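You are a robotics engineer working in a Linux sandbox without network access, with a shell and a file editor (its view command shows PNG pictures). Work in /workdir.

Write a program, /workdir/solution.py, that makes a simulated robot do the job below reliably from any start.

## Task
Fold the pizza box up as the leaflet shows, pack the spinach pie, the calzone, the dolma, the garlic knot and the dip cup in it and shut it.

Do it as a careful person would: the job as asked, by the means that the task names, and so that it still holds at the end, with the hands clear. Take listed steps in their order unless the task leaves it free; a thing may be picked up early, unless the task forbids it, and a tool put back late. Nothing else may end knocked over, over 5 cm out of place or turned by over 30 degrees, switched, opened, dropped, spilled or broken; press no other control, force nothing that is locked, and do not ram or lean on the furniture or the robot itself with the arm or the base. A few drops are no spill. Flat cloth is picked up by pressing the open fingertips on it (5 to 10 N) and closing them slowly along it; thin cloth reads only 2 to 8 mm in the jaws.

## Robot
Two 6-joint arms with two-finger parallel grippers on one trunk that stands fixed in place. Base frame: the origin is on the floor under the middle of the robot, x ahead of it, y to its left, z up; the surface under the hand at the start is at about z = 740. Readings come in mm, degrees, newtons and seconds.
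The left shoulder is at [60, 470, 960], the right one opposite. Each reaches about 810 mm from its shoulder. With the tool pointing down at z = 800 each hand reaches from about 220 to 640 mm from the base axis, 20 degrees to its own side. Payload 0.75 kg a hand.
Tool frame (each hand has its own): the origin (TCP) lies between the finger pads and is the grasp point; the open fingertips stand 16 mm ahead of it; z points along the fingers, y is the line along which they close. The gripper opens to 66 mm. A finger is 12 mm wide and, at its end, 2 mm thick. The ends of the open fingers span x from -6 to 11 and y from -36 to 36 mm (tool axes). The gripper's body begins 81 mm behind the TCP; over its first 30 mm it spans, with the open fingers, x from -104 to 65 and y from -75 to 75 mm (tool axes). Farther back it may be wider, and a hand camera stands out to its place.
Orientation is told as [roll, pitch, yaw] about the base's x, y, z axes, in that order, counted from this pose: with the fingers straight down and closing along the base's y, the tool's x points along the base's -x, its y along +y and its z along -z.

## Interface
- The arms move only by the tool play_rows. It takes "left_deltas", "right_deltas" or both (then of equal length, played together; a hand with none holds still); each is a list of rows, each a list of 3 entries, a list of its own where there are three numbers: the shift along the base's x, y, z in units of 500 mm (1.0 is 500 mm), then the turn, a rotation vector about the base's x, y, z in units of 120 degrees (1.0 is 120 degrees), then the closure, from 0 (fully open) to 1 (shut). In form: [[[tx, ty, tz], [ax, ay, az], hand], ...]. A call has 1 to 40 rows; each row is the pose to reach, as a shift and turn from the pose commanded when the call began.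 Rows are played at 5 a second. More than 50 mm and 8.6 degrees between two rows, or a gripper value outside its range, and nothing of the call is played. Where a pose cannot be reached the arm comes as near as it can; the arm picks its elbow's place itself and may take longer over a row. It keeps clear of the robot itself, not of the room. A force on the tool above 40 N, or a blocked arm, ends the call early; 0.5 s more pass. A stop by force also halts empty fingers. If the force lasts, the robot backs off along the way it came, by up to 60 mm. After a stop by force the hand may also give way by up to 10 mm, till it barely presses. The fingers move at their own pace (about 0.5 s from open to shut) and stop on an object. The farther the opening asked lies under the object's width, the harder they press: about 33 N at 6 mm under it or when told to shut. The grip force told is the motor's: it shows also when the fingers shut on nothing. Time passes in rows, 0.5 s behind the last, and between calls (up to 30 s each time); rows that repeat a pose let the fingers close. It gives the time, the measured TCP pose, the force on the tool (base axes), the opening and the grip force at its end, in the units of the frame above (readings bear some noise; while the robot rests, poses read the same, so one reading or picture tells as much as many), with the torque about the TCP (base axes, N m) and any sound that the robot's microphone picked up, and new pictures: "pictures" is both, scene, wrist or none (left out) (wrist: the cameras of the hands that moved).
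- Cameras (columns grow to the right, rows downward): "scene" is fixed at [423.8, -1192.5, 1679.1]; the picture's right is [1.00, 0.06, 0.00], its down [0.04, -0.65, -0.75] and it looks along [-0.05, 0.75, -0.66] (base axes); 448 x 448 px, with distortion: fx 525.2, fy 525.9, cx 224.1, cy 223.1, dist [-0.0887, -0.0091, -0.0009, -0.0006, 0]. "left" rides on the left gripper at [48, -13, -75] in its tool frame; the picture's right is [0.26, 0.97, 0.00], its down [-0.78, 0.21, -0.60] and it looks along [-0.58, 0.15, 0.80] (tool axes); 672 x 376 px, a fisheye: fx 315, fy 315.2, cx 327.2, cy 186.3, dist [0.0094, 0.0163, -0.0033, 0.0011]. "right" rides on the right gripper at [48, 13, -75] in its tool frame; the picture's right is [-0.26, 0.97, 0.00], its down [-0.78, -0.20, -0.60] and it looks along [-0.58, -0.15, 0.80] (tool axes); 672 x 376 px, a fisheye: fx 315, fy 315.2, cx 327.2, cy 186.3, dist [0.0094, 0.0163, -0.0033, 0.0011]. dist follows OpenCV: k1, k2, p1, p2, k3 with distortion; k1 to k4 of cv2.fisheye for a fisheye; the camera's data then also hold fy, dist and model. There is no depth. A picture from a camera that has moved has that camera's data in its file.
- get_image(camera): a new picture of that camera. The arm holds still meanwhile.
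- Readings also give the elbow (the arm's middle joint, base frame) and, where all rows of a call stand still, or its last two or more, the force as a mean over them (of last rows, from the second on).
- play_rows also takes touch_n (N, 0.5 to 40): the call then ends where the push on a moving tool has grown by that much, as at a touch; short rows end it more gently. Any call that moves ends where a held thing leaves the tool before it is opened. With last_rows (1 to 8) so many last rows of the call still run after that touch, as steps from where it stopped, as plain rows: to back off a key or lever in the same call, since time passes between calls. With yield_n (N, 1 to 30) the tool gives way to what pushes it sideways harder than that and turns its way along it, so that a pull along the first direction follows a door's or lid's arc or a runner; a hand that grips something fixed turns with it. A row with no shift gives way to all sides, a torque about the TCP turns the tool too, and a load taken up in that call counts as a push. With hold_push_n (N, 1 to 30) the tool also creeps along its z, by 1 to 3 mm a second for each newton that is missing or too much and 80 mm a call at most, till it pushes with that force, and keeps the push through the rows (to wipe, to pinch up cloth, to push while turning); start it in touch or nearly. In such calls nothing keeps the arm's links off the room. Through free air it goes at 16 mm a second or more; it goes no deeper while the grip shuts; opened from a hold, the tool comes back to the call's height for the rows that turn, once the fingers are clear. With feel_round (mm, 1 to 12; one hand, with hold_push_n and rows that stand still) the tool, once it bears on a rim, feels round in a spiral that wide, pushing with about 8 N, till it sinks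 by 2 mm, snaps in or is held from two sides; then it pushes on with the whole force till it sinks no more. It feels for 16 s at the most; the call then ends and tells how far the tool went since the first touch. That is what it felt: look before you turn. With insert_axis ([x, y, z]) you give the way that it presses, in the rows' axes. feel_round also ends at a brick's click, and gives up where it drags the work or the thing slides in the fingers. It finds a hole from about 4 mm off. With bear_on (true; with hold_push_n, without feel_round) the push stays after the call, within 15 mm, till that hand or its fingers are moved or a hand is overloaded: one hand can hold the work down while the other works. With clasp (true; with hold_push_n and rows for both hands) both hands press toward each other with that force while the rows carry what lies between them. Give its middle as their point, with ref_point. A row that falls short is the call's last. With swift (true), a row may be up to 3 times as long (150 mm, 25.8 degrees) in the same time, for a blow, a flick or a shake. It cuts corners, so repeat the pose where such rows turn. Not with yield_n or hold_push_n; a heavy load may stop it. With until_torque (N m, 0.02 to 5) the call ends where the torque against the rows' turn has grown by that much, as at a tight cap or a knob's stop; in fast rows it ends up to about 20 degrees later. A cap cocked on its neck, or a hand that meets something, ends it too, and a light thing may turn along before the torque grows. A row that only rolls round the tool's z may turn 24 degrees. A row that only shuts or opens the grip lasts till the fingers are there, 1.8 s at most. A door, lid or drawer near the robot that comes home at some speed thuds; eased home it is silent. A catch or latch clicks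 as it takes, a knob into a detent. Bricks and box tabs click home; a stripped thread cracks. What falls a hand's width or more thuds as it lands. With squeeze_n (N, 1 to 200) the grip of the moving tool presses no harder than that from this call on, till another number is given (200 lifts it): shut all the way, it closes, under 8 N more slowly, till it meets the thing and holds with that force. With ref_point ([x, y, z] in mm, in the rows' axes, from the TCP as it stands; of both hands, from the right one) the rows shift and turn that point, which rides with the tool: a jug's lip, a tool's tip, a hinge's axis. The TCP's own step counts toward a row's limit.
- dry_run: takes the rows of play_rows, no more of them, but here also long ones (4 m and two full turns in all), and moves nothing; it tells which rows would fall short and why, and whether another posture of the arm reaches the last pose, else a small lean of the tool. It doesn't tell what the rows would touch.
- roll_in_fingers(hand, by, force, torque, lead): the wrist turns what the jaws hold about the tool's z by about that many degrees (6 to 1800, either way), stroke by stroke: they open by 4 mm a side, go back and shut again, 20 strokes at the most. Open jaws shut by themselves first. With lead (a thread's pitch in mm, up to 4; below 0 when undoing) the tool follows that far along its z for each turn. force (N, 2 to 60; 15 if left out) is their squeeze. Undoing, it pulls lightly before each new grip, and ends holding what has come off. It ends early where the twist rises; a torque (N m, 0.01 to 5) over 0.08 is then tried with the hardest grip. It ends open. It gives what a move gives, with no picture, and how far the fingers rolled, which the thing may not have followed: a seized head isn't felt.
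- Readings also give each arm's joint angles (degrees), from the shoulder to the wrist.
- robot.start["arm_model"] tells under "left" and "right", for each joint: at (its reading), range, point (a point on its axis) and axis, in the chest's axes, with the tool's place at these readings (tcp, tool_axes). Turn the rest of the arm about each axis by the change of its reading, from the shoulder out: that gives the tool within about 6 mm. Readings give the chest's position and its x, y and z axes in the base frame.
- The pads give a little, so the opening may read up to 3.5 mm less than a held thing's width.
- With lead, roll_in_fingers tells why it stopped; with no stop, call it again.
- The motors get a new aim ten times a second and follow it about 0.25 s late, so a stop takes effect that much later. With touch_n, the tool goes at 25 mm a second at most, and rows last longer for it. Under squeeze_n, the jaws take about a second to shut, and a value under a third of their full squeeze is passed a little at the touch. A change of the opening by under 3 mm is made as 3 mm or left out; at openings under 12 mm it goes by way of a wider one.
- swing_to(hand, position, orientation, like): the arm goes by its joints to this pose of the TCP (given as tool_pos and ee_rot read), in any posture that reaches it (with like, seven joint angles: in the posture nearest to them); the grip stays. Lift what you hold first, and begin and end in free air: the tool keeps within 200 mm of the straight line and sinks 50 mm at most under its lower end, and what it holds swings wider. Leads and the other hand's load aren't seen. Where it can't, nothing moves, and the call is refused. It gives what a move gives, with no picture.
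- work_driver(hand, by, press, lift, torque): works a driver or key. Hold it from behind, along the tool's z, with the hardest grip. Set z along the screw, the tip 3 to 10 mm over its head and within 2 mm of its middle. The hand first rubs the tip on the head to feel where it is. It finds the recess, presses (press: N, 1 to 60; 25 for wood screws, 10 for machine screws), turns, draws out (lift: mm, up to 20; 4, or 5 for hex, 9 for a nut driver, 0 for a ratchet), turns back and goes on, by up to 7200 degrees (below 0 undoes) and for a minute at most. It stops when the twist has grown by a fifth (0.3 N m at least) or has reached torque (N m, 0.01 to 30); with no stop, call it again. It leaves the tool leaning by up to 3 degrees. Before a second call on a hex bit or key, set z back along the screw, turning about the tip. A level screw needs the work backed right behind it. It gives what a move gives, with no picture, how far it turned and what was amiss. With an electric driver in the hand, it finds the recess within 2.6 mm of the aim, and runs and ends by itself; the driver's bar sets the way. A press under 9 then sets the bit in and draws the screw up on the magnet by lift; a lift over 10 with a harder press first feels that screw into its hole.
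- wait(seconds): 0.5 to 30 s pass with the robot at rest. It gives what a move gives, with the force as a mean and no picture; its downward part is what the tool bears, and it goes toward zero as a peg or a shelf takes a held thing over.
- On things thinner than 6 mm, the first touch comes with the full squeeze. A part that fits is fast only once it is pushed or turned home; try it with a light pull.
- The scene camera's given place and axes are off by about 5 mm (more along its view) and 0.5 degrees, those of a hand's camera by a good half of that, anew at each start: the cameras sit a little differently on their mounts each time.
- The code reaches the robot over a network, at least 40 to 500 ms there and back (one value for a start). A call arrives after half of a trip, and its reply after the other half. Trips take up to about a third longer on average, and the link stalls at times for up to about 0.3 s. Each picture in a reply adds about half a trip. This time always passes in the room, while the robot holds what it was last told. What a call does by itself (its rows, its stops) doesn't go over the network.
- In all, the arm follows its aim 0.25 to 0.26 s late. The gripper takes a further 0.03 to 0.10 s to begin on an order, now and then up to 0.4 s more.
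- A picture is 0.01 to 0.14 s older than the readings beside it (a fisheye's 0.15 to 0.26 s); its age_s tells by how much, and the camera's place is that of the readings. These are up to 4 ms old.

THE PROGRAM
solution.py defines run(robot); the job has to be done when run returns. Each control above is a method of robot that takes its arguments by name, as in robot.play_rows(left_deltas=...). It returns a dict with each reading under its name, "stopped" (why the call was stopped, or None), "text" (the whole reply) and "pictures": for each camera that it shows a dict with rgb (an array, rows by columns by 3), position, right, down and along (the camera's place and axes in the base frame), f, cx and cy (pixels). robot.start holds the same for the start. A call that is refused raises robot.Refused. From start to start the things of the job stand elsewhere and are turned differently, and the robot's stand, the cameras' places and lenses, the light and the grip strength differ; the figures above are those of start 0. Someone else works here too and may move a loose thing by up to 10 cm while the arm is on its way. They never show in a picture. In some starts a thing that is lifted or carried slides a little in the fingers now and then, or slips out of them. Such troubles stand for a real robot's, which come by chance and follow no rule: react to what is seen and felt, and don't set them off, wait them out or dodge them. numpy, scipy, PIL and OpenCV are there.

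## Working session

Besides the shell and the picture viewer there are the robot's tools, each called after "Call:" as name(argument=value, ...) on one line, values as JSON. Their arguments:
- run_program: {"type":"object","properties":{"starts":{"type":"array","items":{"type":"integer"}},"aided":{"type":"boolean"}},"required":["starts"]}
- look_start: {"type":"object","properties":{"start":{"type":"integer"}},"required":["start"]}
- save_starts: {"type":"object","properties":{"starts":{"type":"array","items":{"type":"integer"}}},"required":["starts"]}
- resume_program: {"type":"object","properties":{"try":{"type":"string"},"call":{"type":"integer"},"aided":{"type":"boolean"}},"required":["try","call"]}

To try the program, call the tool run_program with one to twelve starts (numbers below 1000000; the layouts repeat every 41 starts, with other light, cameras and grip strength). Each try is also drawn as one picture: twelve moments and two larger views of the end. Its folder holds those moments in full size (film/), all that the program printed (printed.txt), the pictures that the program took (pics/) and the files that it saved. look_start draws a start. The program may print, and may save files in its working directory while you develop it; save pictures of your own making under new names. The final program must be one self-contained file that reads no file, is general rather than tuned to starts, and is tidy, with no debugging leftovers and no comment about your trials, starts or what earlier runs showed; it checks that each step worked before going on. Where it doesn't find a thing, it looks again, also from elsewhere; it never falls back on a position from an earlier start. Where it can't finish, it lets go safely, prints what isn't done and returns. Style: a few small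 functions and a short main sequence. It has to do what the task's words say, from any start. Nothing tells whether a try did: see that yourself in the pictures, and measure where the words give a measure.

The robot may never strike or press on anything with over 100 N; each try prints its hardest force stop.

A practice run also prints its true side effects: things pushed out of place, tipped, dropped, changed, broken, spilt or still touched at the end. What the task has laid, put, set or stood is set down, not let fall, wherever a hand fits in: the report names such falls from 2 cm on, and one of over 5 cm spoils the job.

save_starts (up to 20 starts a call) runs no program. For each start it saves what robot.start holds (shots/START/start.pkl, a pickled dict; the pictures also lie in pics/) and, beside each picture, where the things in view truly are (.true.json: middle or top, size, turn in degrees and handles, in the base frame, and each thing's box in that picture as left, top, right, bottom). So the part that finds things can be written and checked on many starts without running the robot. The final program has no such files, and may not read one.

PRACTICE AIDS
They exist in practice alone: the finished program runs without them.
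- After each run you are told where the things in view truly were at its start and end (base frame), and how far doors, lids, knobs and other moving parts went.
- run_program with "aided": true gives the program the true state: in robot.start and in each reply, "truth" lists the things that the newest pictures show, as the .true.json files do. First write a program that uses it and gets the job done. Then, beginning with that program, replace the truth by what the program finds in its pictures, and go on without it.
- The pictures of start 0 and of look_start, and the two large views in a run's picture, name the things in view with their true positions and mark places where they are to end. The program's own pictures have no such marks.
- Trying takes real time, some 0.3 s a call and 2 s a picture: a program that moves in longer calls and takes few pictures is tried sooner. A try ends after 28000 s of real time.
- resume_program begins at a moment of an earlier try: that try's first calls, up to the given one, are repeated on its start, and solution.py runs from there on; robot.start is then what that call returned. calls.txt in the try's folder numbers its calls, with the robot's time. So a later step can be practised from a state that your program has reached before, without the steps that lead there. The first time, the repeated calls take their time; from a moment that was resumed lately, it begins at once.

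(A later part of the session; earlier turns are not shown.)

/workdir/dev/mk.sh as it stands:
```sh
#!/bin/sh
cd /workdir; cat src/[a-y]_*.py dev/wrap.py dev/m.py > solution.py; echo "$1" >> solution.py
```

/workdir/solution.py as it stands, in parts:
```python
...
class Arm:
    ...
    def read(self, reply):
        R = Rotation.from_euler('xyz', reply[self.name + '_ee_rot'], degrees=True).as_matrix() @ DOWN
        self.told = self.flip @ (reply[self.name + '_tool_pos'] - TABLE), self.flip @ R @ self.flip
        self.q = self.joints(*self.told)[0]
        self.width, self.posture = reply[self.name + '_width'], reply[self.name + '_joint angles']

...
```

```bash
cd /workdir; cat src/j_fold.py; cat src/k_shut.py
```

```text
# ---------------------------------------------------------------- sliding the box

# Where the box's floor is brought to, so that the arms reach the work.
OUTER, INNER, CENTRAL = (400, 135), (355, 135), (392, 30)
CLOSELY, ROUGHLY = (7, 15, 2.5), (14, 20, 6)    # how near to such a place will do, in x, y and yaw
LOST_MOTION = 8    # by this much the box stays behind the fingers that drag it


def come_down(job, hands, arm, way):
    """Travel to a waypoint at the box, making sure from above that the box is still there."""
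    high = np.array([*way.tip[:2], 80])
    hands.travel(arm, Way(high, hands.leaned(arm, high, way.R), way.opening))
    job.confirm_box()
    hands.move(arm, way)


def press(job, hands, arm, x, y, R, force, opening=0):
    """Set the fingertips on the card and bear on it."""
    R = hands.leaned(arm, np.array([x, y, 4]), R)
    come_down(job, hands, arm, Way([x, y, 20], R, opening))
    hands.move(arm, Way([x, y, 9], R), Way([x, y, 4], R, None, -force * Z), step=5, hold=2)
    job.confirm_box()


def pinch_wall(job, hands, arm, grip):
    """Take hold of the finished front wall."""
    come_down(job, hands, arm, Way(grip.tip + 30 * Z, grip.R, 30))
    job.confirm_box()
    hands.move(arm, Way(grip.tip, grip.R), step=10, hold=1)
    hands.move(arm, Way(grip.tip, grip.R, 0), hold=4, squeeze_n=200)
    if not 5 < arm.width < 16:
        raise Trouble('the front wall is not between the fingers')


def riding(pose, point):
    """Where a point of the box is when that lies at a pose."""
    return np.array([*pose[:2], 0]) + turn(pose[2] * Z) @ point


def drag_by_card(job, arm, poses, ys):
    """Bear on the flat card at the handiest spot; gives the waypoints that slide it through the poses, and let go."""
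    hands, room, R, options = job.table, Room(job), hand(-90 * arm.side, 0, 10 * arm.side), []
    for x, y in product((0, 35, -35, 70, -70), ys):
        tips = [riding(pose, [x, y, 4]) for pose in poses]
        tips.append(tips[-1] + unit(tips[-1] - tips[0]) * min(LOST_MOTION, np.linalg.norm(tips[-1] - tips[0])))
        ways = [Way(tip, hands.leaned(arm, tip, R), 0) for tip in tips]
        lean = max(np.linalg.norm(rotvec(way.R @ R.T)) for way in ways)
        cramped = max(20 - room.around(hand_points(ways[0])), 0)
        options.append((lean + abs(x) / 10 + abs(y - ys[0]) / 10 + 3 * cramped, ways))
    ways = min(options, key=lambda option: option[0])[1]
    press(job, hands, arm, *ways[0].tip[:2], ways[0].R, 10)
    slide = [b._replace(force=3.5 * unit(b.tip - a.tip) - 10 * Z) for a, b in zip(ways, ways[1:])]
    return slide, [ways[-1]._replace(force=-2 * Z)] * 3 + [Way(ways[-1].tip + 25 * Z, ways[-1].R)]


def drag_by_wall(job, arm, poses):
    """The same with a grip on the front wall, for when foods lie on the floor."""
    for lean in (0, -10, 10, -20, -30, -40):
        ways = [Way(riding(pose, [0, 93.2, 36]), turn(pose[2] * Z) @ hand(0, lean), 0) for pose in poses]
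        if all(arm.solve(way.tip + 30 * Z, way.R)[1] > 2 for way in ways):
            break
    pinch_wall(job, job.table, arm, ways[0])
    slide = [b._replace(force=2 * unit(b.tip - a.tip) - 2 * Z) for a, b in zip(ways, ways[1:])]
    return slide + slide[-1:], [ways[-1]._replace(opening=20)] * 3 + [Way(ways[-1].tip + 30 * Z, ways[-1].R)]


def drag(job, place):
    """Slide the box to a place and square it, with one hand at its front and one on its lid."""
    poses = np.linspace(job.box.pose, [*place, 0], 9)
    laden = any(in_box(job.box, name, pose, 15) for name, pose in job.foods.items())
    front = drag_by_wall(job, job.front, poses) if laden else drag_by_card(job, job.front, poses, (50, 20, 75))
    rear = drag_by_card(job, job.rear, poses, (-230, -270, -300))
    moved = deepcopy(job.box)
    moved.pose = poses[-1]
    job.move_box(moved)
    job.table.move_both({job.front: front[0], job.rear: rear[0]}, step=8, hold=2)
    job.table.move_both({job.front: front[1], job.rear: rear[1]})


def bring(job, place, near=CLOSELY):
    """Have the box lie square at a place, with nothing in the way."""
    for _ in range(4):
        clear_table(job)
        if (abs(job.box.pose - [*place, 0]) < near).all():
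            return
        drag(job, place)
        job.locate()


# ---------------------------------------------------------------- folding

# worker: 1 for the front arm; hold: where the other hand bears down (x, y, yaw, lean, opening); spot: where along
# the crease it works; length: of the panel; moment (N mm) that bends the crease; push against the edge that lets
# the finger lift it; uplift: the share of that push with which the finger is held up, as an arm sinks when it pushes
# away from itself; bend: how far the panel is bent over so as to spring back to `rest`; least: the angle that will do.
Fold = namedtuple('Fold', 'place worker hold spot length moment push uplift bend rest least', defaults=[None] * 3)
FOLDS = {
    'near side': Fold(OUTER, 1, (25, -30, 90, -33, OPEN), 5, 49.2, 250, 14, .15, 151, 90, 86),
    'far side': Fold(INNER, 1, (-25, -30, 90, -33, OPEN), 5, 49.2, 250, 14, 0, 151, 90, 86),
    'inner wall': Fold(INNER, 1, (0, -45, -90, -25, 0), 0, 45.7, 230, 14, 0),
    'far wing': Fold(INNER, -1, (-35, -230, -90, 33, 56), -255, 39.5, 230, 16, .05, 156, 95, 87),
    'flap': Fold(INNER, -1, (0, -190, -90, 28, 56), 0, 40, 220, 16, .1, 98, 62, 48),
    'near wing': Fold(OUTER, -1, (27, -230, -90, 35, 50), -255, 39.5, 230, 16, .25, 156, 95, 87)}
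SPRING_BACK = .65    # the share of a further bend that stays


class Crease:
    """Folds one panel up from the table with one fingertip, while the other hand holds the box down."""

    RAISING = (0, 0, 6, 14, 23), (32, 38)    # the angles by which the edge is raised: as far as needed, and further

    def __init__(self, job, name):
        self.job, self.hands, self.fold, self.out = job, job.hands, FOLDS[name], PANELS[name].out
        self.worker, self.holder = job.arms[::self.fold.worker]
        self.sideways = abs(self.out[0]) * self.fold.worker * Y    # along the crease, away from the other hand
        self.root = self.out * (self.out @ PANELS[name].hinge) + self.fold.spot * abs(np.cross(Z, self.out))
        self.length, self.lift = self.fold.length, self.fold.moment / self.fold.length

    def axes(self, outward, sideways=0):
        return hand(-90 * abs(self.out[0]), *(outward * self.out + sideways * self.sideways)[:2])

    def way(self, r, z, R, opening, force=NONE):
        return by_finger(self.root + r * self.out + z * Z, R, self.out, opening, force)

    def force(self, angle, inward, onward):
        c, s = cos_sin(angle)
        return onward * (c * Z - s * self.out) - inward * (c * self.out + s * Z - self.fold.uplift * min(angle / 16, 1) * Z)

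    def on_edge(self, angle):
        """The fingertip against the panel's edge, lifting it."""
        force = self.force(angle, self.fold.push, min(angle / 16, 1) * self.lift)
        return self.way(*(self.length * np.array(cos_sin(angle))), self.axes(8), 58, force)

    def on_face(self, angle, opening, r, share=1):
        """The fingertip on the panel's outer face, bending it further."""
        c, s = cos_sin(angle)
        onward = self.lift * (.9 + angle / 300) + np.clip((angle - 130) / 2, 0, 8 * (self.length > 45))
        return self.way(r * c + 1.5 * s, r * s + 1.5 - 1.5 * c, self.axes(11, 12), opening, share * self.force(angle, 0, onward))

    def move(self, *ways, **options):
        self.hands.move_against(self.worker, self.holder, *ways, **options)

    def slipped(self):
        return self.hands.miss(self.worker) @ self.out < -11

    def hold_down(self):
        x, y, yaw, lean, opening = self.fold.hold
        press(self.job, self.hands, self.holder, x, y, hand(yaw, 0, lean), 22, opening)

    def seat(self, R, opening, r):
        """Set the finger on the table, push it against the panel's edge, and take that as the true place."""
        height = np.clip(self.hands.goal(self.worker).tip[2], 20, 85)
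        self.hands.travel(self.worker, self.way(self.length + 6, 20, R, opening), height=height)
        self.move(self.way(self.length + 6, 8, R, opening), step=8)
        self.move(self.way(self.length + 6, 0, R, opening, -7 * Z), step=3, hold=1)
        self.move(self.way(r, 0, R, opening, -self.fold.push * self.out - 4.5 * Z), hold=2)
        if not self.slipped():
            self.root = self.root + np.clip(self.hands.miss(self.worker), -6, 6)

    def raise_edge(self):
        """Lift the edge by friction, far enough for a fingertip to get under it; anew if the finger slips off early."""
        for _ in range(3):
            self.seat(self.axes(8), 58, self.length)
            for angles in self.RAISING:
                if held := not self.slipped():
                    self.move(*map(self.on_edge, angles), step=12, hold=1)
            self.move(self.way(self.length + 9, .7 * angles[-1], self.axes(8), 58), step=8)
            if held:
                return
        raise Trouble('the finger slips off the edge')

    def sweep(self, bend):
        """Get under the raised edge and carry the panel over."""
        R, L, ways = self.axes(11, 12), self.length, []
        self.root = self.root + self.sideways * (30 if L > 45 else 10)
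        self.seat(R, 60, L - 1)
        for a in (10, 15, *range(20, 90, 10)):
            c, s = cos_sin(a)
            force = self.force(a, self.fold.push * np.clip((70 - a) / 45, 0, 1), self.lift * (.9 + a / 300))
            ways.append(self.way(L * c + 1.5 * s - 1, np.clip(L * s - 7 - a / 15, 0, L - 16), R, 60, force))
        self.bend_over(ways + [self.on_face(a, 20 if a > 90 else 40, L - 16) for a in (*np.arange(90, bend, 10), bend)], bend)

    def press_over(self, angle, bend):
        """Bend a panel that already stands, with shut fingers."""
        r = self.length - 14
        self.root = self.root + self.sideways * (30 if self.length > 45 else 0)
        self.hands.travel(self.worker, self.way(self.length + 6, r * cos_sin(angle)[1] - 5, self.axes(11, 12), 0))
        self.bend_over([self.on_face(a, 0, r, np.clip((a - angle + 10) / 40, 0, 1))
                        for a in (*np.arange(angle, bend, 10), bend)], bend)

    def bend_over(self, ways, bend):
        """Bend, give the crease time to set, and let it come back gently."""
        self.move(*ways, step=6, hold=1)
        self.hands.wait(15)
        back = [way._replace(force=.3 * way.force) for way in ways[::-1][:max(1, int(bend - 95) // 10)]]
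        self.move(*back, self.way(0, self.length + 25, ways[-1].R, ways[-1].opening), step=8)


def ears_of(name):
    return [ear for ear in CREASES if 'ear' in ear.split() and PANELS[ear].parent == name]


def fold_up(job, name):
    """Fold a side, a wing or the flap up, by the strokes that its present angle calls for."""
    fold = FOLDS[name]
    bring(job, fold.place)
    crease, angle = Crease(job, name), job.box.angle[name]
    short = fold.rest - angle
    bend = min(job.bent[name] + short / SPRING_BACK, 166) if name in job.bent and short < 15 else job.bent.get(name, fold.bend)
    crease.hold_down()
    if angle < 8:
        crease.raise_edge()
    if angle < 45:
        crease.sweep(bend)
    else:
        crease.press_over(angle, bend)
    job.bent[name], job.box.angle[name] = bend, fold.rest
    job.box.angle.update(dict.fromkeys(ears_of(name), -35))    # bent over, a side pushes its ears outward


def fold_ear(job, name):
    """Pinch an ear of a standing side and swing it into the box."""
    bring(job, INNER)
    hands, arm = job.hands, job.front
    sx, sy = np.sign(PANELS[name].hinge[:2])
    height, start, bend, rest = 35, max(job.box.angle[name], -30), (148 if sy > 0 else 158), (88 if sy > 0 else 94)
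    root = np.array([sx * (92 + height * cos_sin(job.box.angle[PANELS[name].parent])[0]), sy * 93.3, height])

    def way(angle, opening, rise=0):
        tip = root + turn(sx * sy * angle * Z) @ [0, sy * 39, rise]
        return Way(tip, hands.leaned(arm, tip, hand(sx * sy * (max(angle, -10) - 90))), opening)

    press(job, hands, job.rear, 0, -40 if sy > 0 else -235, hand(-90, 0, -30), 15)
    hands.travel(arm, way(start, 53, 35))
    hands.move(arm, way(start, 53), way(start + 3, 33), way(start + 6, 16), step=10, hold=1)
    hands.move(arm, way(start + 10, 0), hold=4, squeeze_n=15)
    if arm.width > 1:
        hands.move(arm, *[way(a, 0) for a in (*np.arange(start + 20, bend, 15), bend)], hold=2)
        hands.wait(12)
        if arm.width > 1:
            job.felt.add(name)
        hands.move(arm, way(120, 0), way(100, 0), way(rest, 0))
        job.box.angle[name] = rest
    here = hands.goal(arm)
    hands.move(arm, *[Way(here.tip, here.R, 16)] * 3, Way(here.tip + 45 * Z, hands.leaned(arm, here.tip + 45 * Z, here.R)), squeeze_n=200)


def on_inner_wall(wall, top, inner, r):
    """A point on the inner wall's outer face at these crease angles, the wall's direction and its normal."""
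    def heading(angle):
        return np.array([0, *cos_sin(angle)])

    total = wall + top + inner
    point = np.array([0, 96.6, 1.5]) + 48.9 * heading(wall) + 6.8 * heading(wall + top) + r * heading(total)
    return point + 1.5 * heading(total - 90), heading(total), heading(total + 90)


class FrontCreases(Crease):
    """The inner wall's edge, which hangs on three creases that all give as it is raised."""

    RAISING = (0, 4, 9, 16, 24, 32, 40), (48, 56)

    def on_edge(self, angle):
        inner = min(.42 * angle, 14)
        point, along, normal = on_inner_wall(.4 * inner, angle - 1.4 * inner, inner, self.length)
        force = min(angle / 32, 1) * self.lift * normal - self.fold.push * along
        return self.way(point[1] - PANELS['inner wall'].hinge[1], point[2] - .5, self.axes(8), 58, force)


def roll_front(hands, arm):
    """Get under the raised edge, stand the front wall up and roll the inner wall over the ears."""
    def push(wall, top, inner, r, lean, force, opening=0, behind=None, drop=0):
        """One finger on the inner wall, r from its crease; the other may back the front wall at y = `behind`."""
        point, _, normal = on_inner_wall(wall, top, inner, r)
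        point = point + [0, 2 * (wall + top + inner < 150), -drop]
        if behind:
            opening = min((behind - point[1]) / cos_sin(lean)[0], 64)
        return by_finger(point, hand(0, 0, lean), -Y, opening, force * normal)

    hands.move(arm, *[Way([0, y, z], hand(0, 0, 32), 0) for y, z in ((212, 25), (210, .5), (196, .5))], step=8)
    hands.move(arm, *[push(*angles, 46, 32, 2.5, drop=12) for angles in ((2, 17, 3), (12, 24, 6), (25, 28, 10), (42, 30, 12))],
               step=6)
    hands.move(arm, push(55, 32, 12, 34, 30, 3, 20), push(70, 36, 12, 34, 30, 3, 40), push(83, 42, 12, 34, 30, 3, 60),
               step=6, hold=1)
    hands.move(arm, push(87, 55, 13, 34, 28, 3.5, 57), push(87, 66, 14, 34, 26, 3.5, behind=109),
               push(88, 78, 14, 36, 24, 4.5, behind=104), step=4, hold=1)
    hands.move(arm, *[push(88, *row, 4.5, behind=99) for row in ((90, 16, 38, 20), (94, 30, 41, 12), (94, 45, 42, 6),
                                                                 (95, 62, 43, 4))], step=4, hold=1)
    hands.move(arm, by_finger([0, 72, 4], hand(0, 0, 4), -Y, 27, -7 * Z), step=3, hold=2)


def lock_front(hands, arm):
    """Squeeze the double wall and rock it till its tabs click into the floor, then press it home from above."""
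    R = hand(0, 0, -4)
    hands.move(arm, by_finger([0, 72, 4], R, -Y, 28), step=3, hold=1)
    hands.move(arm, *[by_finger([0, y, 4], R, -Y, 101 - y, 2 * Y) for y in (78, 84)], Way([0, 95, 4], R, 0, -4 * Z), step=2, hold=3)
    for lean in (-10, 8, -10, 8, -10):
        hands.move(arm, Way([0, 94, 5], hand(0, 0, lean), 0, -10 * Z), twist=3, hold=2)
        if lean < 0 and hands.clicks >= TABS:
            break
    hands.move(arm, Way([0, 93.2, 10], hand(0), 26), Way([0, 93.2, 75], hand(0)))
    hands.move(arm, Way([0, 91, 62], hand(60), 0), Way([0, 91, 53], hand(60)))
    hands.move(arm, Way([0, 91, 52], hand(60), 0, -22 * Z), hold=3)
    hands.move(arm, Way([0, 92, 52], hand(60)), Way([0, 92, 80], hand(60)))


FRONT, TABS = ('front wall', 'wall top', 'inner wall'), 2


def fold_front(job):
    """Stand the front wall up, roll its inner wall over the ears and lock that by its tabs."""
    bring(job, INNER)
    creases = FrontCreases(job, 'inner wall')
    hands, hands.clicks = creases.hands, job.clicks
    creases.hold_down()
    try:
        if job.box.angle['front wall'] < 30:
            creases.raise_edge()
        else:
            hands.travel(job.front, Way([0, 180, 54], hand(0, 0, 8), 58))
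        job.box.angle.update(dict.fromkeys(FRONT, 90))
        roll_front(hands, job.front)
        lock_front(hands, job.front)
    finally:
        job.clicks = hands.clicks
        if job.clicks >= TABS:
            job.felt.update(FRONT)


# ---------------------------------------------------------------- shutting

def toward_back(angle):
    return np.array([0, -cos_sin(angle)[0], cos_sin(angle)[1]])


def on_lid(wall, lid, r):
    """The point of the lid that is r from its crease, at these angles of back wall and lid."""
    return np.array([0, -96.7, 1.5]) + 49 * toward_back(wall) + r * toward_back(wall + lid)


def behind_lid(wall, lid, r, lean, force, forward=0):
    """The shut fingertips against the lid's outer face."""
    normal = toward_back(wall + lid + 90)
    return Way(on_lid(wall, lid, r) - 3 * normal, hand(0, 0, lean), 0, force * normal + forward * Y)


def raise_lid(hands, arm, flap):
    """Lift the lid by its flap till it stays up far enough for the fingers to get under it."""
    def pinch(total, opening):
        c, s = cos_sin(total)
        force = min(total / 14, 1) * (3 * np.array([0, -c, s]) + 1.6 * np.array([0, s, c]))
        return Way(on_lid(.5 * total, .5 * total, 183) + 10 * toward_back(total + flap), hand(0, 0, flap - 90 + total), opening, force)

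    start, end = pinch(0, 36), pinch(18, 0)._replace(force=NONE)
    hands.travel(arm, start._replace(tip=start.tip - 45 * start.R[:, 2]))
    hands.move(arm, start, step=10)
    hands.move(arm, pinch(0, 0), hold=4, squeeze_n=15)
    hands.move(arm, *[pinch(total, 0) for total in (10, 20, 30, 40, 52)], hold=1)
    hands.wait(10)
    hands.move(arm, pinch(40, 0), pinch(28, 0), end, *[end._replace(opening=33)] * 3,
               Way(end.tip - 50 * end.R[:, 2], end.R), squeeze_n=200)


def swing_lid_over(hands, arm, holder):
    """Stand the back wall up by pushing close to the lid's crease, then bend the lid over the box."""
    R = hand(0, 0, -48)
    hands.travel(arm, Way([0, -375, 60], R, 0), height=150)
    hands.move(arm, Way([0, -365, 14], R), Way([0, -306, 14], R), step=12)
    hands.move_against(arm, holder, *[behind_lid(*row) for row in (
        (3, 14, 152, -62, 1), (10, 20, 150, -72, 1.5), (22, 26, 150, -74, 1.7), (33, 30, 145, -74, 1.7),
        (33, 30, 60, -74, 2.5), (22, 42, 38, -71, 3.5), (45, 42, 38, -68, 4), (70, 42, 38, -65, 4.5),
        (90, 42, 38, -60, 6))], step=10, hold=1)
    hands.wait(12)
    hands.move_against(arm, holder, *[behind_lid(*row) for row in (
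        (90, 52, 70, -55, 4), (90, 60, 95, -50, 3), (90, 64, 112, -48, 2.5), (90, 62, 110, -48, 2))], step=8, hold=1)


def tuck_flap(hands, arm, presser):
    """Push the flap back and let it slide down the fingers, which reach in over the front wall like a shoehorn."""
    def both(y, z, lean, push, lid, press, forward=0):
        hands.move_both({arm: [Way([0, y, z], hand(0, 0, lean), 0, -push * Y)],
                         presser: [behind_lid(90, lid, 110, -48, press, forward)]}, step=4, hold=1)

    both(122, 80, 25, 0, 70, 2.5)
    both(108, 70, 25, 1, 70, 3)
    both(97, 62, 25, 2.5, 70, 3.5, 1)
    both(87, 55, 24, 3, 70, 4, 1.5)
    both(80, 48, 23, 3, 70, 4, 1.5)
    both(80, 48, 23, 3, 77, 7, 1.5)
    both(80, 48, 30, 2.5, 83, 9, 1)
    both(80, 48, 33, 2, 86, 11, 1)
    both(88, 58, 33, 0, 88, 12, 1)
    both(105, 75, 33, 0, 90, 13, 1)


def press_lid(hands, presser):
    hands.wait(15)
    tip, Q = hands.goal(presser)[:2]
    hands.move(presser, Way(tip, Q), Way(tip + 10 * Z, Q), Way(tip + 40 * Z, Q), Way(tip + [0, -150, 100], Q))


def lid_angle(job):
    return job.box.angle['back wall'] + job.box.angle['lid']


def shut(job):
    bring(job, CENTRAL, ROUGHLY)
    hands, front, rear = job.hands, job.front, job.rear
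    grip = Way(np.array([-45, 93.2, 36]), hand(0, -50, 0))
    pinch_wall(job, hands, front, grip)
    hands.move(front, grip._replace(force=-8 * Z), hold=1)
    if lid_angle(job) < 15:
        raise_lid(hands, rear, min(job.box.angle['flap'], 63))
    job.box.angle.update({'back wall': 90, 'lid': 90, 'flap': 87})
    swing_lid_over(hands, rear, front)
    away = grip.tip - 40 * grip.R[:, 2]
    hands.move(front, grip, *[grip._replace(opening=20)] * 3, Way(away, grip.R), Way(away + 60 * Y, grip.R),
               Way([-40, 220, 110], hand(0, -10, 0)), Way([0, 190, 110], hand(0, 10, 25)), Way([0, 150, 100], hand(0, 0, 25), 0))
    tuck_flap(hands, front, rear)
    press_lid(hands, rear)
```

```bash
cd /workdir; cat src/l_main.py src/z_run.py; cat dev/wrap.py dev/m.py
```

```text
# ---------------------------------------------------------------- the job

# what: for the report; act: does it; done: tells whether it is done; moves: the creases that it may change.
Step = namedtuple('Step', 'what act done moves')


def stages():
    """The leaflet's steps in their order, in groups that are checked together."""
    def standing(name):
        return Step(f'fold the {name} up', lambda job: fold_up(job, name),
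                    lambda job: job.box.angle[name] >= FOLDS[name].least, [name, *ears_of(name)])

    def ear(name):
        return Step(f'fold the {name} in', lambda job: fold_ear(job, name),
                    lambda job: name in job.felt and job.box.angle[name] > 60, [name])

    def food(name):
        return Step(f'pack the {name}', lambda job: pack(job, name), lambda job: packed(job, name), [])

    return [[Step('bring the blank within reach', measure_arms, lambda job: job.measured, [])],
            [standing('near side'), standing('far side')],
            [ear('near back ear'), ear('far back ear'), ear('near front ear'), ear('far front ear')],
            [Step('roll the front wall in', fold_front, lambda job: job.felt.issuperset(FRONT), FRONT)],
            [standing('far wing'), standing('flap'), standing('near wing')],
            [food(name) for name in SLOTS],
            [Step('shut the lid', shut, lambda job: lid_angle(job) > 174, ['back wall', 'lid', 'flap'])]]


def measure_arms(job):
    """Lay the blank at the work place and look at it from the postures that the work needs."""
    bring(job, OUTER)
    job.locate(poses=CLOSE, learn=True)
    job.measured = True


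def attempt(job, step):
    """Do a step and look at what has come of it."""
    try:
        step.act(job)
    except Trouble as trouble:
        print(f'{step.what}: {trouble}')
        let_go(job)
    try:
        job.locate(step.moves)
    except Trouble:
        let_go(job)
        job.locate(step.moves)


def achieve(job, stage, tries=5):
    """Do the first step that is not done and look at the result, till all of the stage is done."""
    tried = []
    while step := next((step for step in stage if not step.done(job)), None):
        if tried.count(step) == tries:
            raise Trouble(f'could not {step.what} in {tries} tries')
        tried.append(step)
        attempt(job, step)


def let_go(job):
    """Open the fingers a little and draw both hands back along themselves."""
    for arm in job.arms:
        tip, R = arm.goal
        if tip[2] < 80:
            clear = tip - 45 * R[:, 2]
            with suppress(Trouble):
                job.table.move(arm, Way(tip, R, arm.width + 8), Way(tip, R), Way(clear, job.table.leaned(arm, clear, R)),
                               step=8, squeeze_n=200)


def stand_clear(job):
    try:
        let_go(job)
        for arm in job.arms:
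            job.stand(job.table, arm, ASIDE)
    except (Trouble, job.robot.Refused) as trouble:
        print(f'The hands could not be drawn back fully: {trouble}.')


def run(robot):
    job, left = None, stages()
    try:
        job = survey(robot, robot.start)
        while left:
            achieve(job, left[0])
            del left[0]
    except (Trouble, robot.Refused) as trouble:
        print(f'Stopped: {trouble}.')
        print('Not done:', ', '.join(step.what for stage in left for step in stage if not (job and step.done(job))))
    if job:
        stand_clear(job)

# ================================================================ DEV WRAPPER
import pickle, sys, types, time, traceback
np.set_printoptions(suppress=True, precision=1, linewidth=200)
OUT = []
def say(*a): OUT.append(' '.join(str(x) for x in a).replace('. ', ' ').replace('  ', ' ').replace('  ', ' '))
_sol = sys.modules['sol'] = types.ModuleType('sol')
for _n, _c in list(globals().items()):
    if isinstance(_c, type) and _c.__module__ == Trouble.__module__ and _c is not Trouble: _c.__module__ = 'sol'; setattr(_sol, _n, _c)
def _pack(p): return dict(p, rgb=cv2.imencode('.png', p['rgb'])[1])
def _unpack(p): return dict(p, rgb=cv2.imdecode(p['rgb'], 1))
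def _vget(v): return dict(picture=_pack(v.picture), carrier=v.carrier, q=v.q, mount=v.mount, slip=v.slip, eye=v.eye, axes=v.axes)
def _vset(v, d): v.__dict__.update(d); v.picture = _unpack(v.picture); v.classify()
View.__getstate__ = _vget; View.__setstate__ = _vset
class Tape:
    def __init__(s, robot, n=0): s.r = robot; s.start = robot.start; s.n = n; s.t = []; s.Refused = robot.Refused; s.truth = {}; s.see(robot.start)
    def see(s, r):
        s.fresh = {t['name']: t for t in r.get('truth', [])}; s.truth.update(s.fresh)
    def __reduce__(s): return (list, ())
    def __getattr__(s, n):
        def f(**k):
            r = getattr(s.r, n)(**k); s.n += 1; s.see(r)
            s.t.append((s.n, n, {a: b for a, b in r.items() if a != 'pictures'}))
            if r.get('stopped'): say(s.n, 'STOP', r['stopped'][:110])
            for l in r['text'].split('\n'):
                if 'out of reach' in l or 'short' in l: say(s.n, 'SHORT', l[:200])
            return r
        return f
RESUME = None
def truthbox(T, m=1):
    A = []; B = []
    if 'pizza box' in T: A.append(0j); B.append(complex(*T['pizza box']['centre'][:2]))
    for k, v in {'front wall': 96.6j, 'back wall': -96.7j, 'left side': 91.5, 'right side': -91.5}.items():
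        if 'pizza box ' + k in T: A.append(v); B.append(complex(*T['pizza box ' + k]['pivot'][:2]))
    if len(A) < 2: return None
    A = np.array(A); B = np.array(B); z = ((B - B.mean()) * np.conj(A - A.mean())).sum(); z /= abs(z); c = B.mean() - z * A.mean()
    yaw = np.degrees(np.angle(z)); b = Box(c.real, m * c.imag, yaw if m > 0 else (360 - yaw) % 360 - 180)
    for n in CREASES:
        k = n.replace('far', 'left' if m > 0 else 'right').replace('near', 'right' if m > 0 else 'left').replace('wing', 'lid wing').replace('flap', 'lid flap')
        b.angle[n] = T.get('pizza box ' + k, {}).get('now', np.nan)
    return b
def abbr(n): return ''.join(w[0] for w in n.split()) if ' ' in n and n not in ('far wing', 'near wing') else {'far wing': 'Fwg', 'near wing': 'Nwg'}.get(n, n)
def spy(owner, name, after):
    f = getattr(owner, name) if owner else globals()[name]
    def g(*a, **k):
        r = f(*a, **k); after(r, *a, **k); return r
    setattr(owner, name, g) if owner else globals().__setitem__(name, g)
def _pics(job, *a, **k): job.robot.truth = {}; return _p(job, *a, **k)
_p = Job.pictures; Job.pictures = _pics
def _fit(job, views, changed=(), yaws=(), learn=False):
    t = job.robot; pickle.dump((job, views, changed, yaws, t.truth), open('fit%03d.pkl' % t.n, 'wb')) if not len(yaws) or not job.foods else 0
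    r = _f(job, views, changed, yaws, learn); tb = truthbox(t.truth, job.mirror); b = job.box
    say(t.n, 'fit' if r else 'NOFIT', *Q, b.pose.round(), (b.pose - tb.pose).round(1) if tb else '',
        *['%s=%.0f/%.0f' % (abbr(n), a, tb.angle[n] if tb else np.nan) for n, a in b.angle.items() if n in changed or tb and abs(a - tb.angle[n]) > 4])
    return r
_f = Job.fit_box; Job.fit_box = _fit
JOB = []; Q = [0, 0]
spy(Gauge, 'fit', lambda r, g, box, views, *a: Q.__setitem__(slice(0, 2), [int(r[0].sum()), '%.3f' % misfit(box, views)]))
spy(Job, '__init__', lambda r, job, *a: JOB.append(job))
def _close(r, name, views, box, known, spot, radius, step=1.):
    if step != 1: return
    job = JOB[-1]; t = job.robot; pose, score = r; T = t.fresh.get(name)
    pickle.dump((job, name, views, spot, t.truth), open('food%03d.pkl' % t.n, 'wb'))
    say(t.n, 'see', name[:5], pose.round(), '%.2f' % score, 'd=%.0f' % np.linalg.norm(pose[:2] - spot[:2]), T and (pose[:2] - np.array(T['centre'][:2]) * [1, job.mirror]).round(), T and (T['tilt'] or ''))
spy(None, 'examine', _close)
def _seek(views, box, known):
    t = JOB[-1].robot; pickle.dump((JOB[-1], views, t.truth), open('seek%03d.pkl' % t.n, 'wb')); return _ff(views, box, known)
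_ff = find_foods; find_foods = _seek
spy(None, 'carry', lambda r, job, name, plan: say(job.robot.n, 'carry' if r else 'CARRYFAIL', name[:5], plan.arm.name[0], 'cost %.0f' % plan.cost, plan.target.pose.round(), 'w', plan.arm.width))
spy(Job, 'seek_foods', lambda r, job, names, *a: say(job.robot.n, 'seek', *[(n[:4], *map(int, job.foods[n])) for n in names]))
spy(Crease, 'slipped', lambda r, c: r and say(c.hands.robot.n, 'SLIP', c.hands.miss(c.worker).round()))
spy(Hands, 'anchor', lambda r, h, a: say(h.robot.n, 'anchor', a.name, h.miss(a).round()))
_mf = misfit
def misfit(box, views):
    r = _mf(box, views)
    if len(views) == 1: MF.append(round(r, 3))
    return r
MF = []
TRACE = ()
_mb = Hands.move_both
def _traced(hands, plans, **k):
    if not any(f.name in TRACE for f in traceback.extract_stack()) or any(f.name in ('travel', 'locate') for f in traceback.extract_stack()): r = _mb(hands, plans, **k); _mv(r, hands, plans); return r
    ways = list(zip(*plans.values())); heard = ''
    for i, w in enumerate(ways):
        r = _mb(hands, {a: [x] for a, x in zip(plans, w)}, **dict(k, pictures=CAMS, hold=k.get('hold', 0) if i == len(ways) - 1 else 0)); _mv(r, hands, plans)
    return r
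CAMS = 'scene'
def _mv(r, hands, plans, **k):
    t = hands.robot
    for a in plans: LOG.append('%d %s %s e%s F%s w%.1f %s' % (t.n, 'FK'[a.side < 0], hands.goal(a).tip.round(), hands.miss(a).round(1), hands.goal(a).force.round(), a.width, r.get('heard') or ''))
    tb = t.fresh and [(abbr(n[10:]), round(x['now'])) for n, x in t.fresh.items() if abs(x.get('now', 0)) > 2]
    if tb:
        B, L = t.truth.get('pizza box'), t.fresh.get('pizza box lid'); w = ''
        if B and L: w = 'W=%.0f' % np.degrees(np.arctan2(L['pivot'][2] - B['centre'][2], np.hypot(*(np.array(L['pivot']) - B['centre'])[:2]) - 96.7))
        LOG.append('      ' + ' '.join('%s=%d' % x for x in sorted(tb)) + ' ' + w + ' ' + str([t.fresh.get('pizza box', {}).get(k, '') for k in ('centre', 'tilt')]))
LOG = []; Hands.move_both = _traced
STAGE = [0]
def _att(job, step):
    t = job.robot; pickle.dump((job, t.n, STAGE[0]), open('stage%03d.pkl' % t.n, 'wb')); say(t.n, '==', step.what); _a(job, step)
_a = attempt; attempt = _att
def print(*a): say('PRINT', *a)
def run(robot):
    t = Tape(robot); first = 0; t0 = time.time()
    try:
        if RESUME:
            job, t.n, first = pickle.load(open('/workdir/runs/%s/stage%03d.pkl' % RESUME, 'rb')); job.robot = t; JOB.append(job); [job.__dict__.setdefault(*x) for x in dict(clicks=0, fallen=set(), barred=[]).items()]
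        else: job = survey(t, t.start)
        for STAGE[0], stage in list(enumerate(stages()))[first:globals().get('LAST')]:
            achieve(job, stage, globals().get('TRIES', 5))
        for arm in job.arms: job.stand(job.table, arm, ASIDE)
        say('DONE')
    except Trouble as e: say('GAVE UP', e)
    except Exception: say(traceback.format_exc())
    finally:
        say('MF', len(MF), *sorted(MF)[-4:]); say(t.n, 'calls', round(time.time() - t0), 's real')
        open('out.txt', 'w').write('\n'.join(OUT) + '\n'); open('log.txt', 'w').write('\n'.join(LOG).replace('. ', ' ').replace('  ', ' ').replace('  ', ' ') + '\n'); pickle.dump(t.t, open('tape.pkl', 'wb'))
```

```bash
cd /workdir; sh dev/mk.sh ""; python3 -c "import ast;ast.parse(open('solution.py').read())"; ls runs | tail -12
```

```text
065_start6
065_start7
066_start0
067_start12
067_start19
067_start4
067_start5
067_start6
067_start7
067_start8
067_start9
068_start7
```

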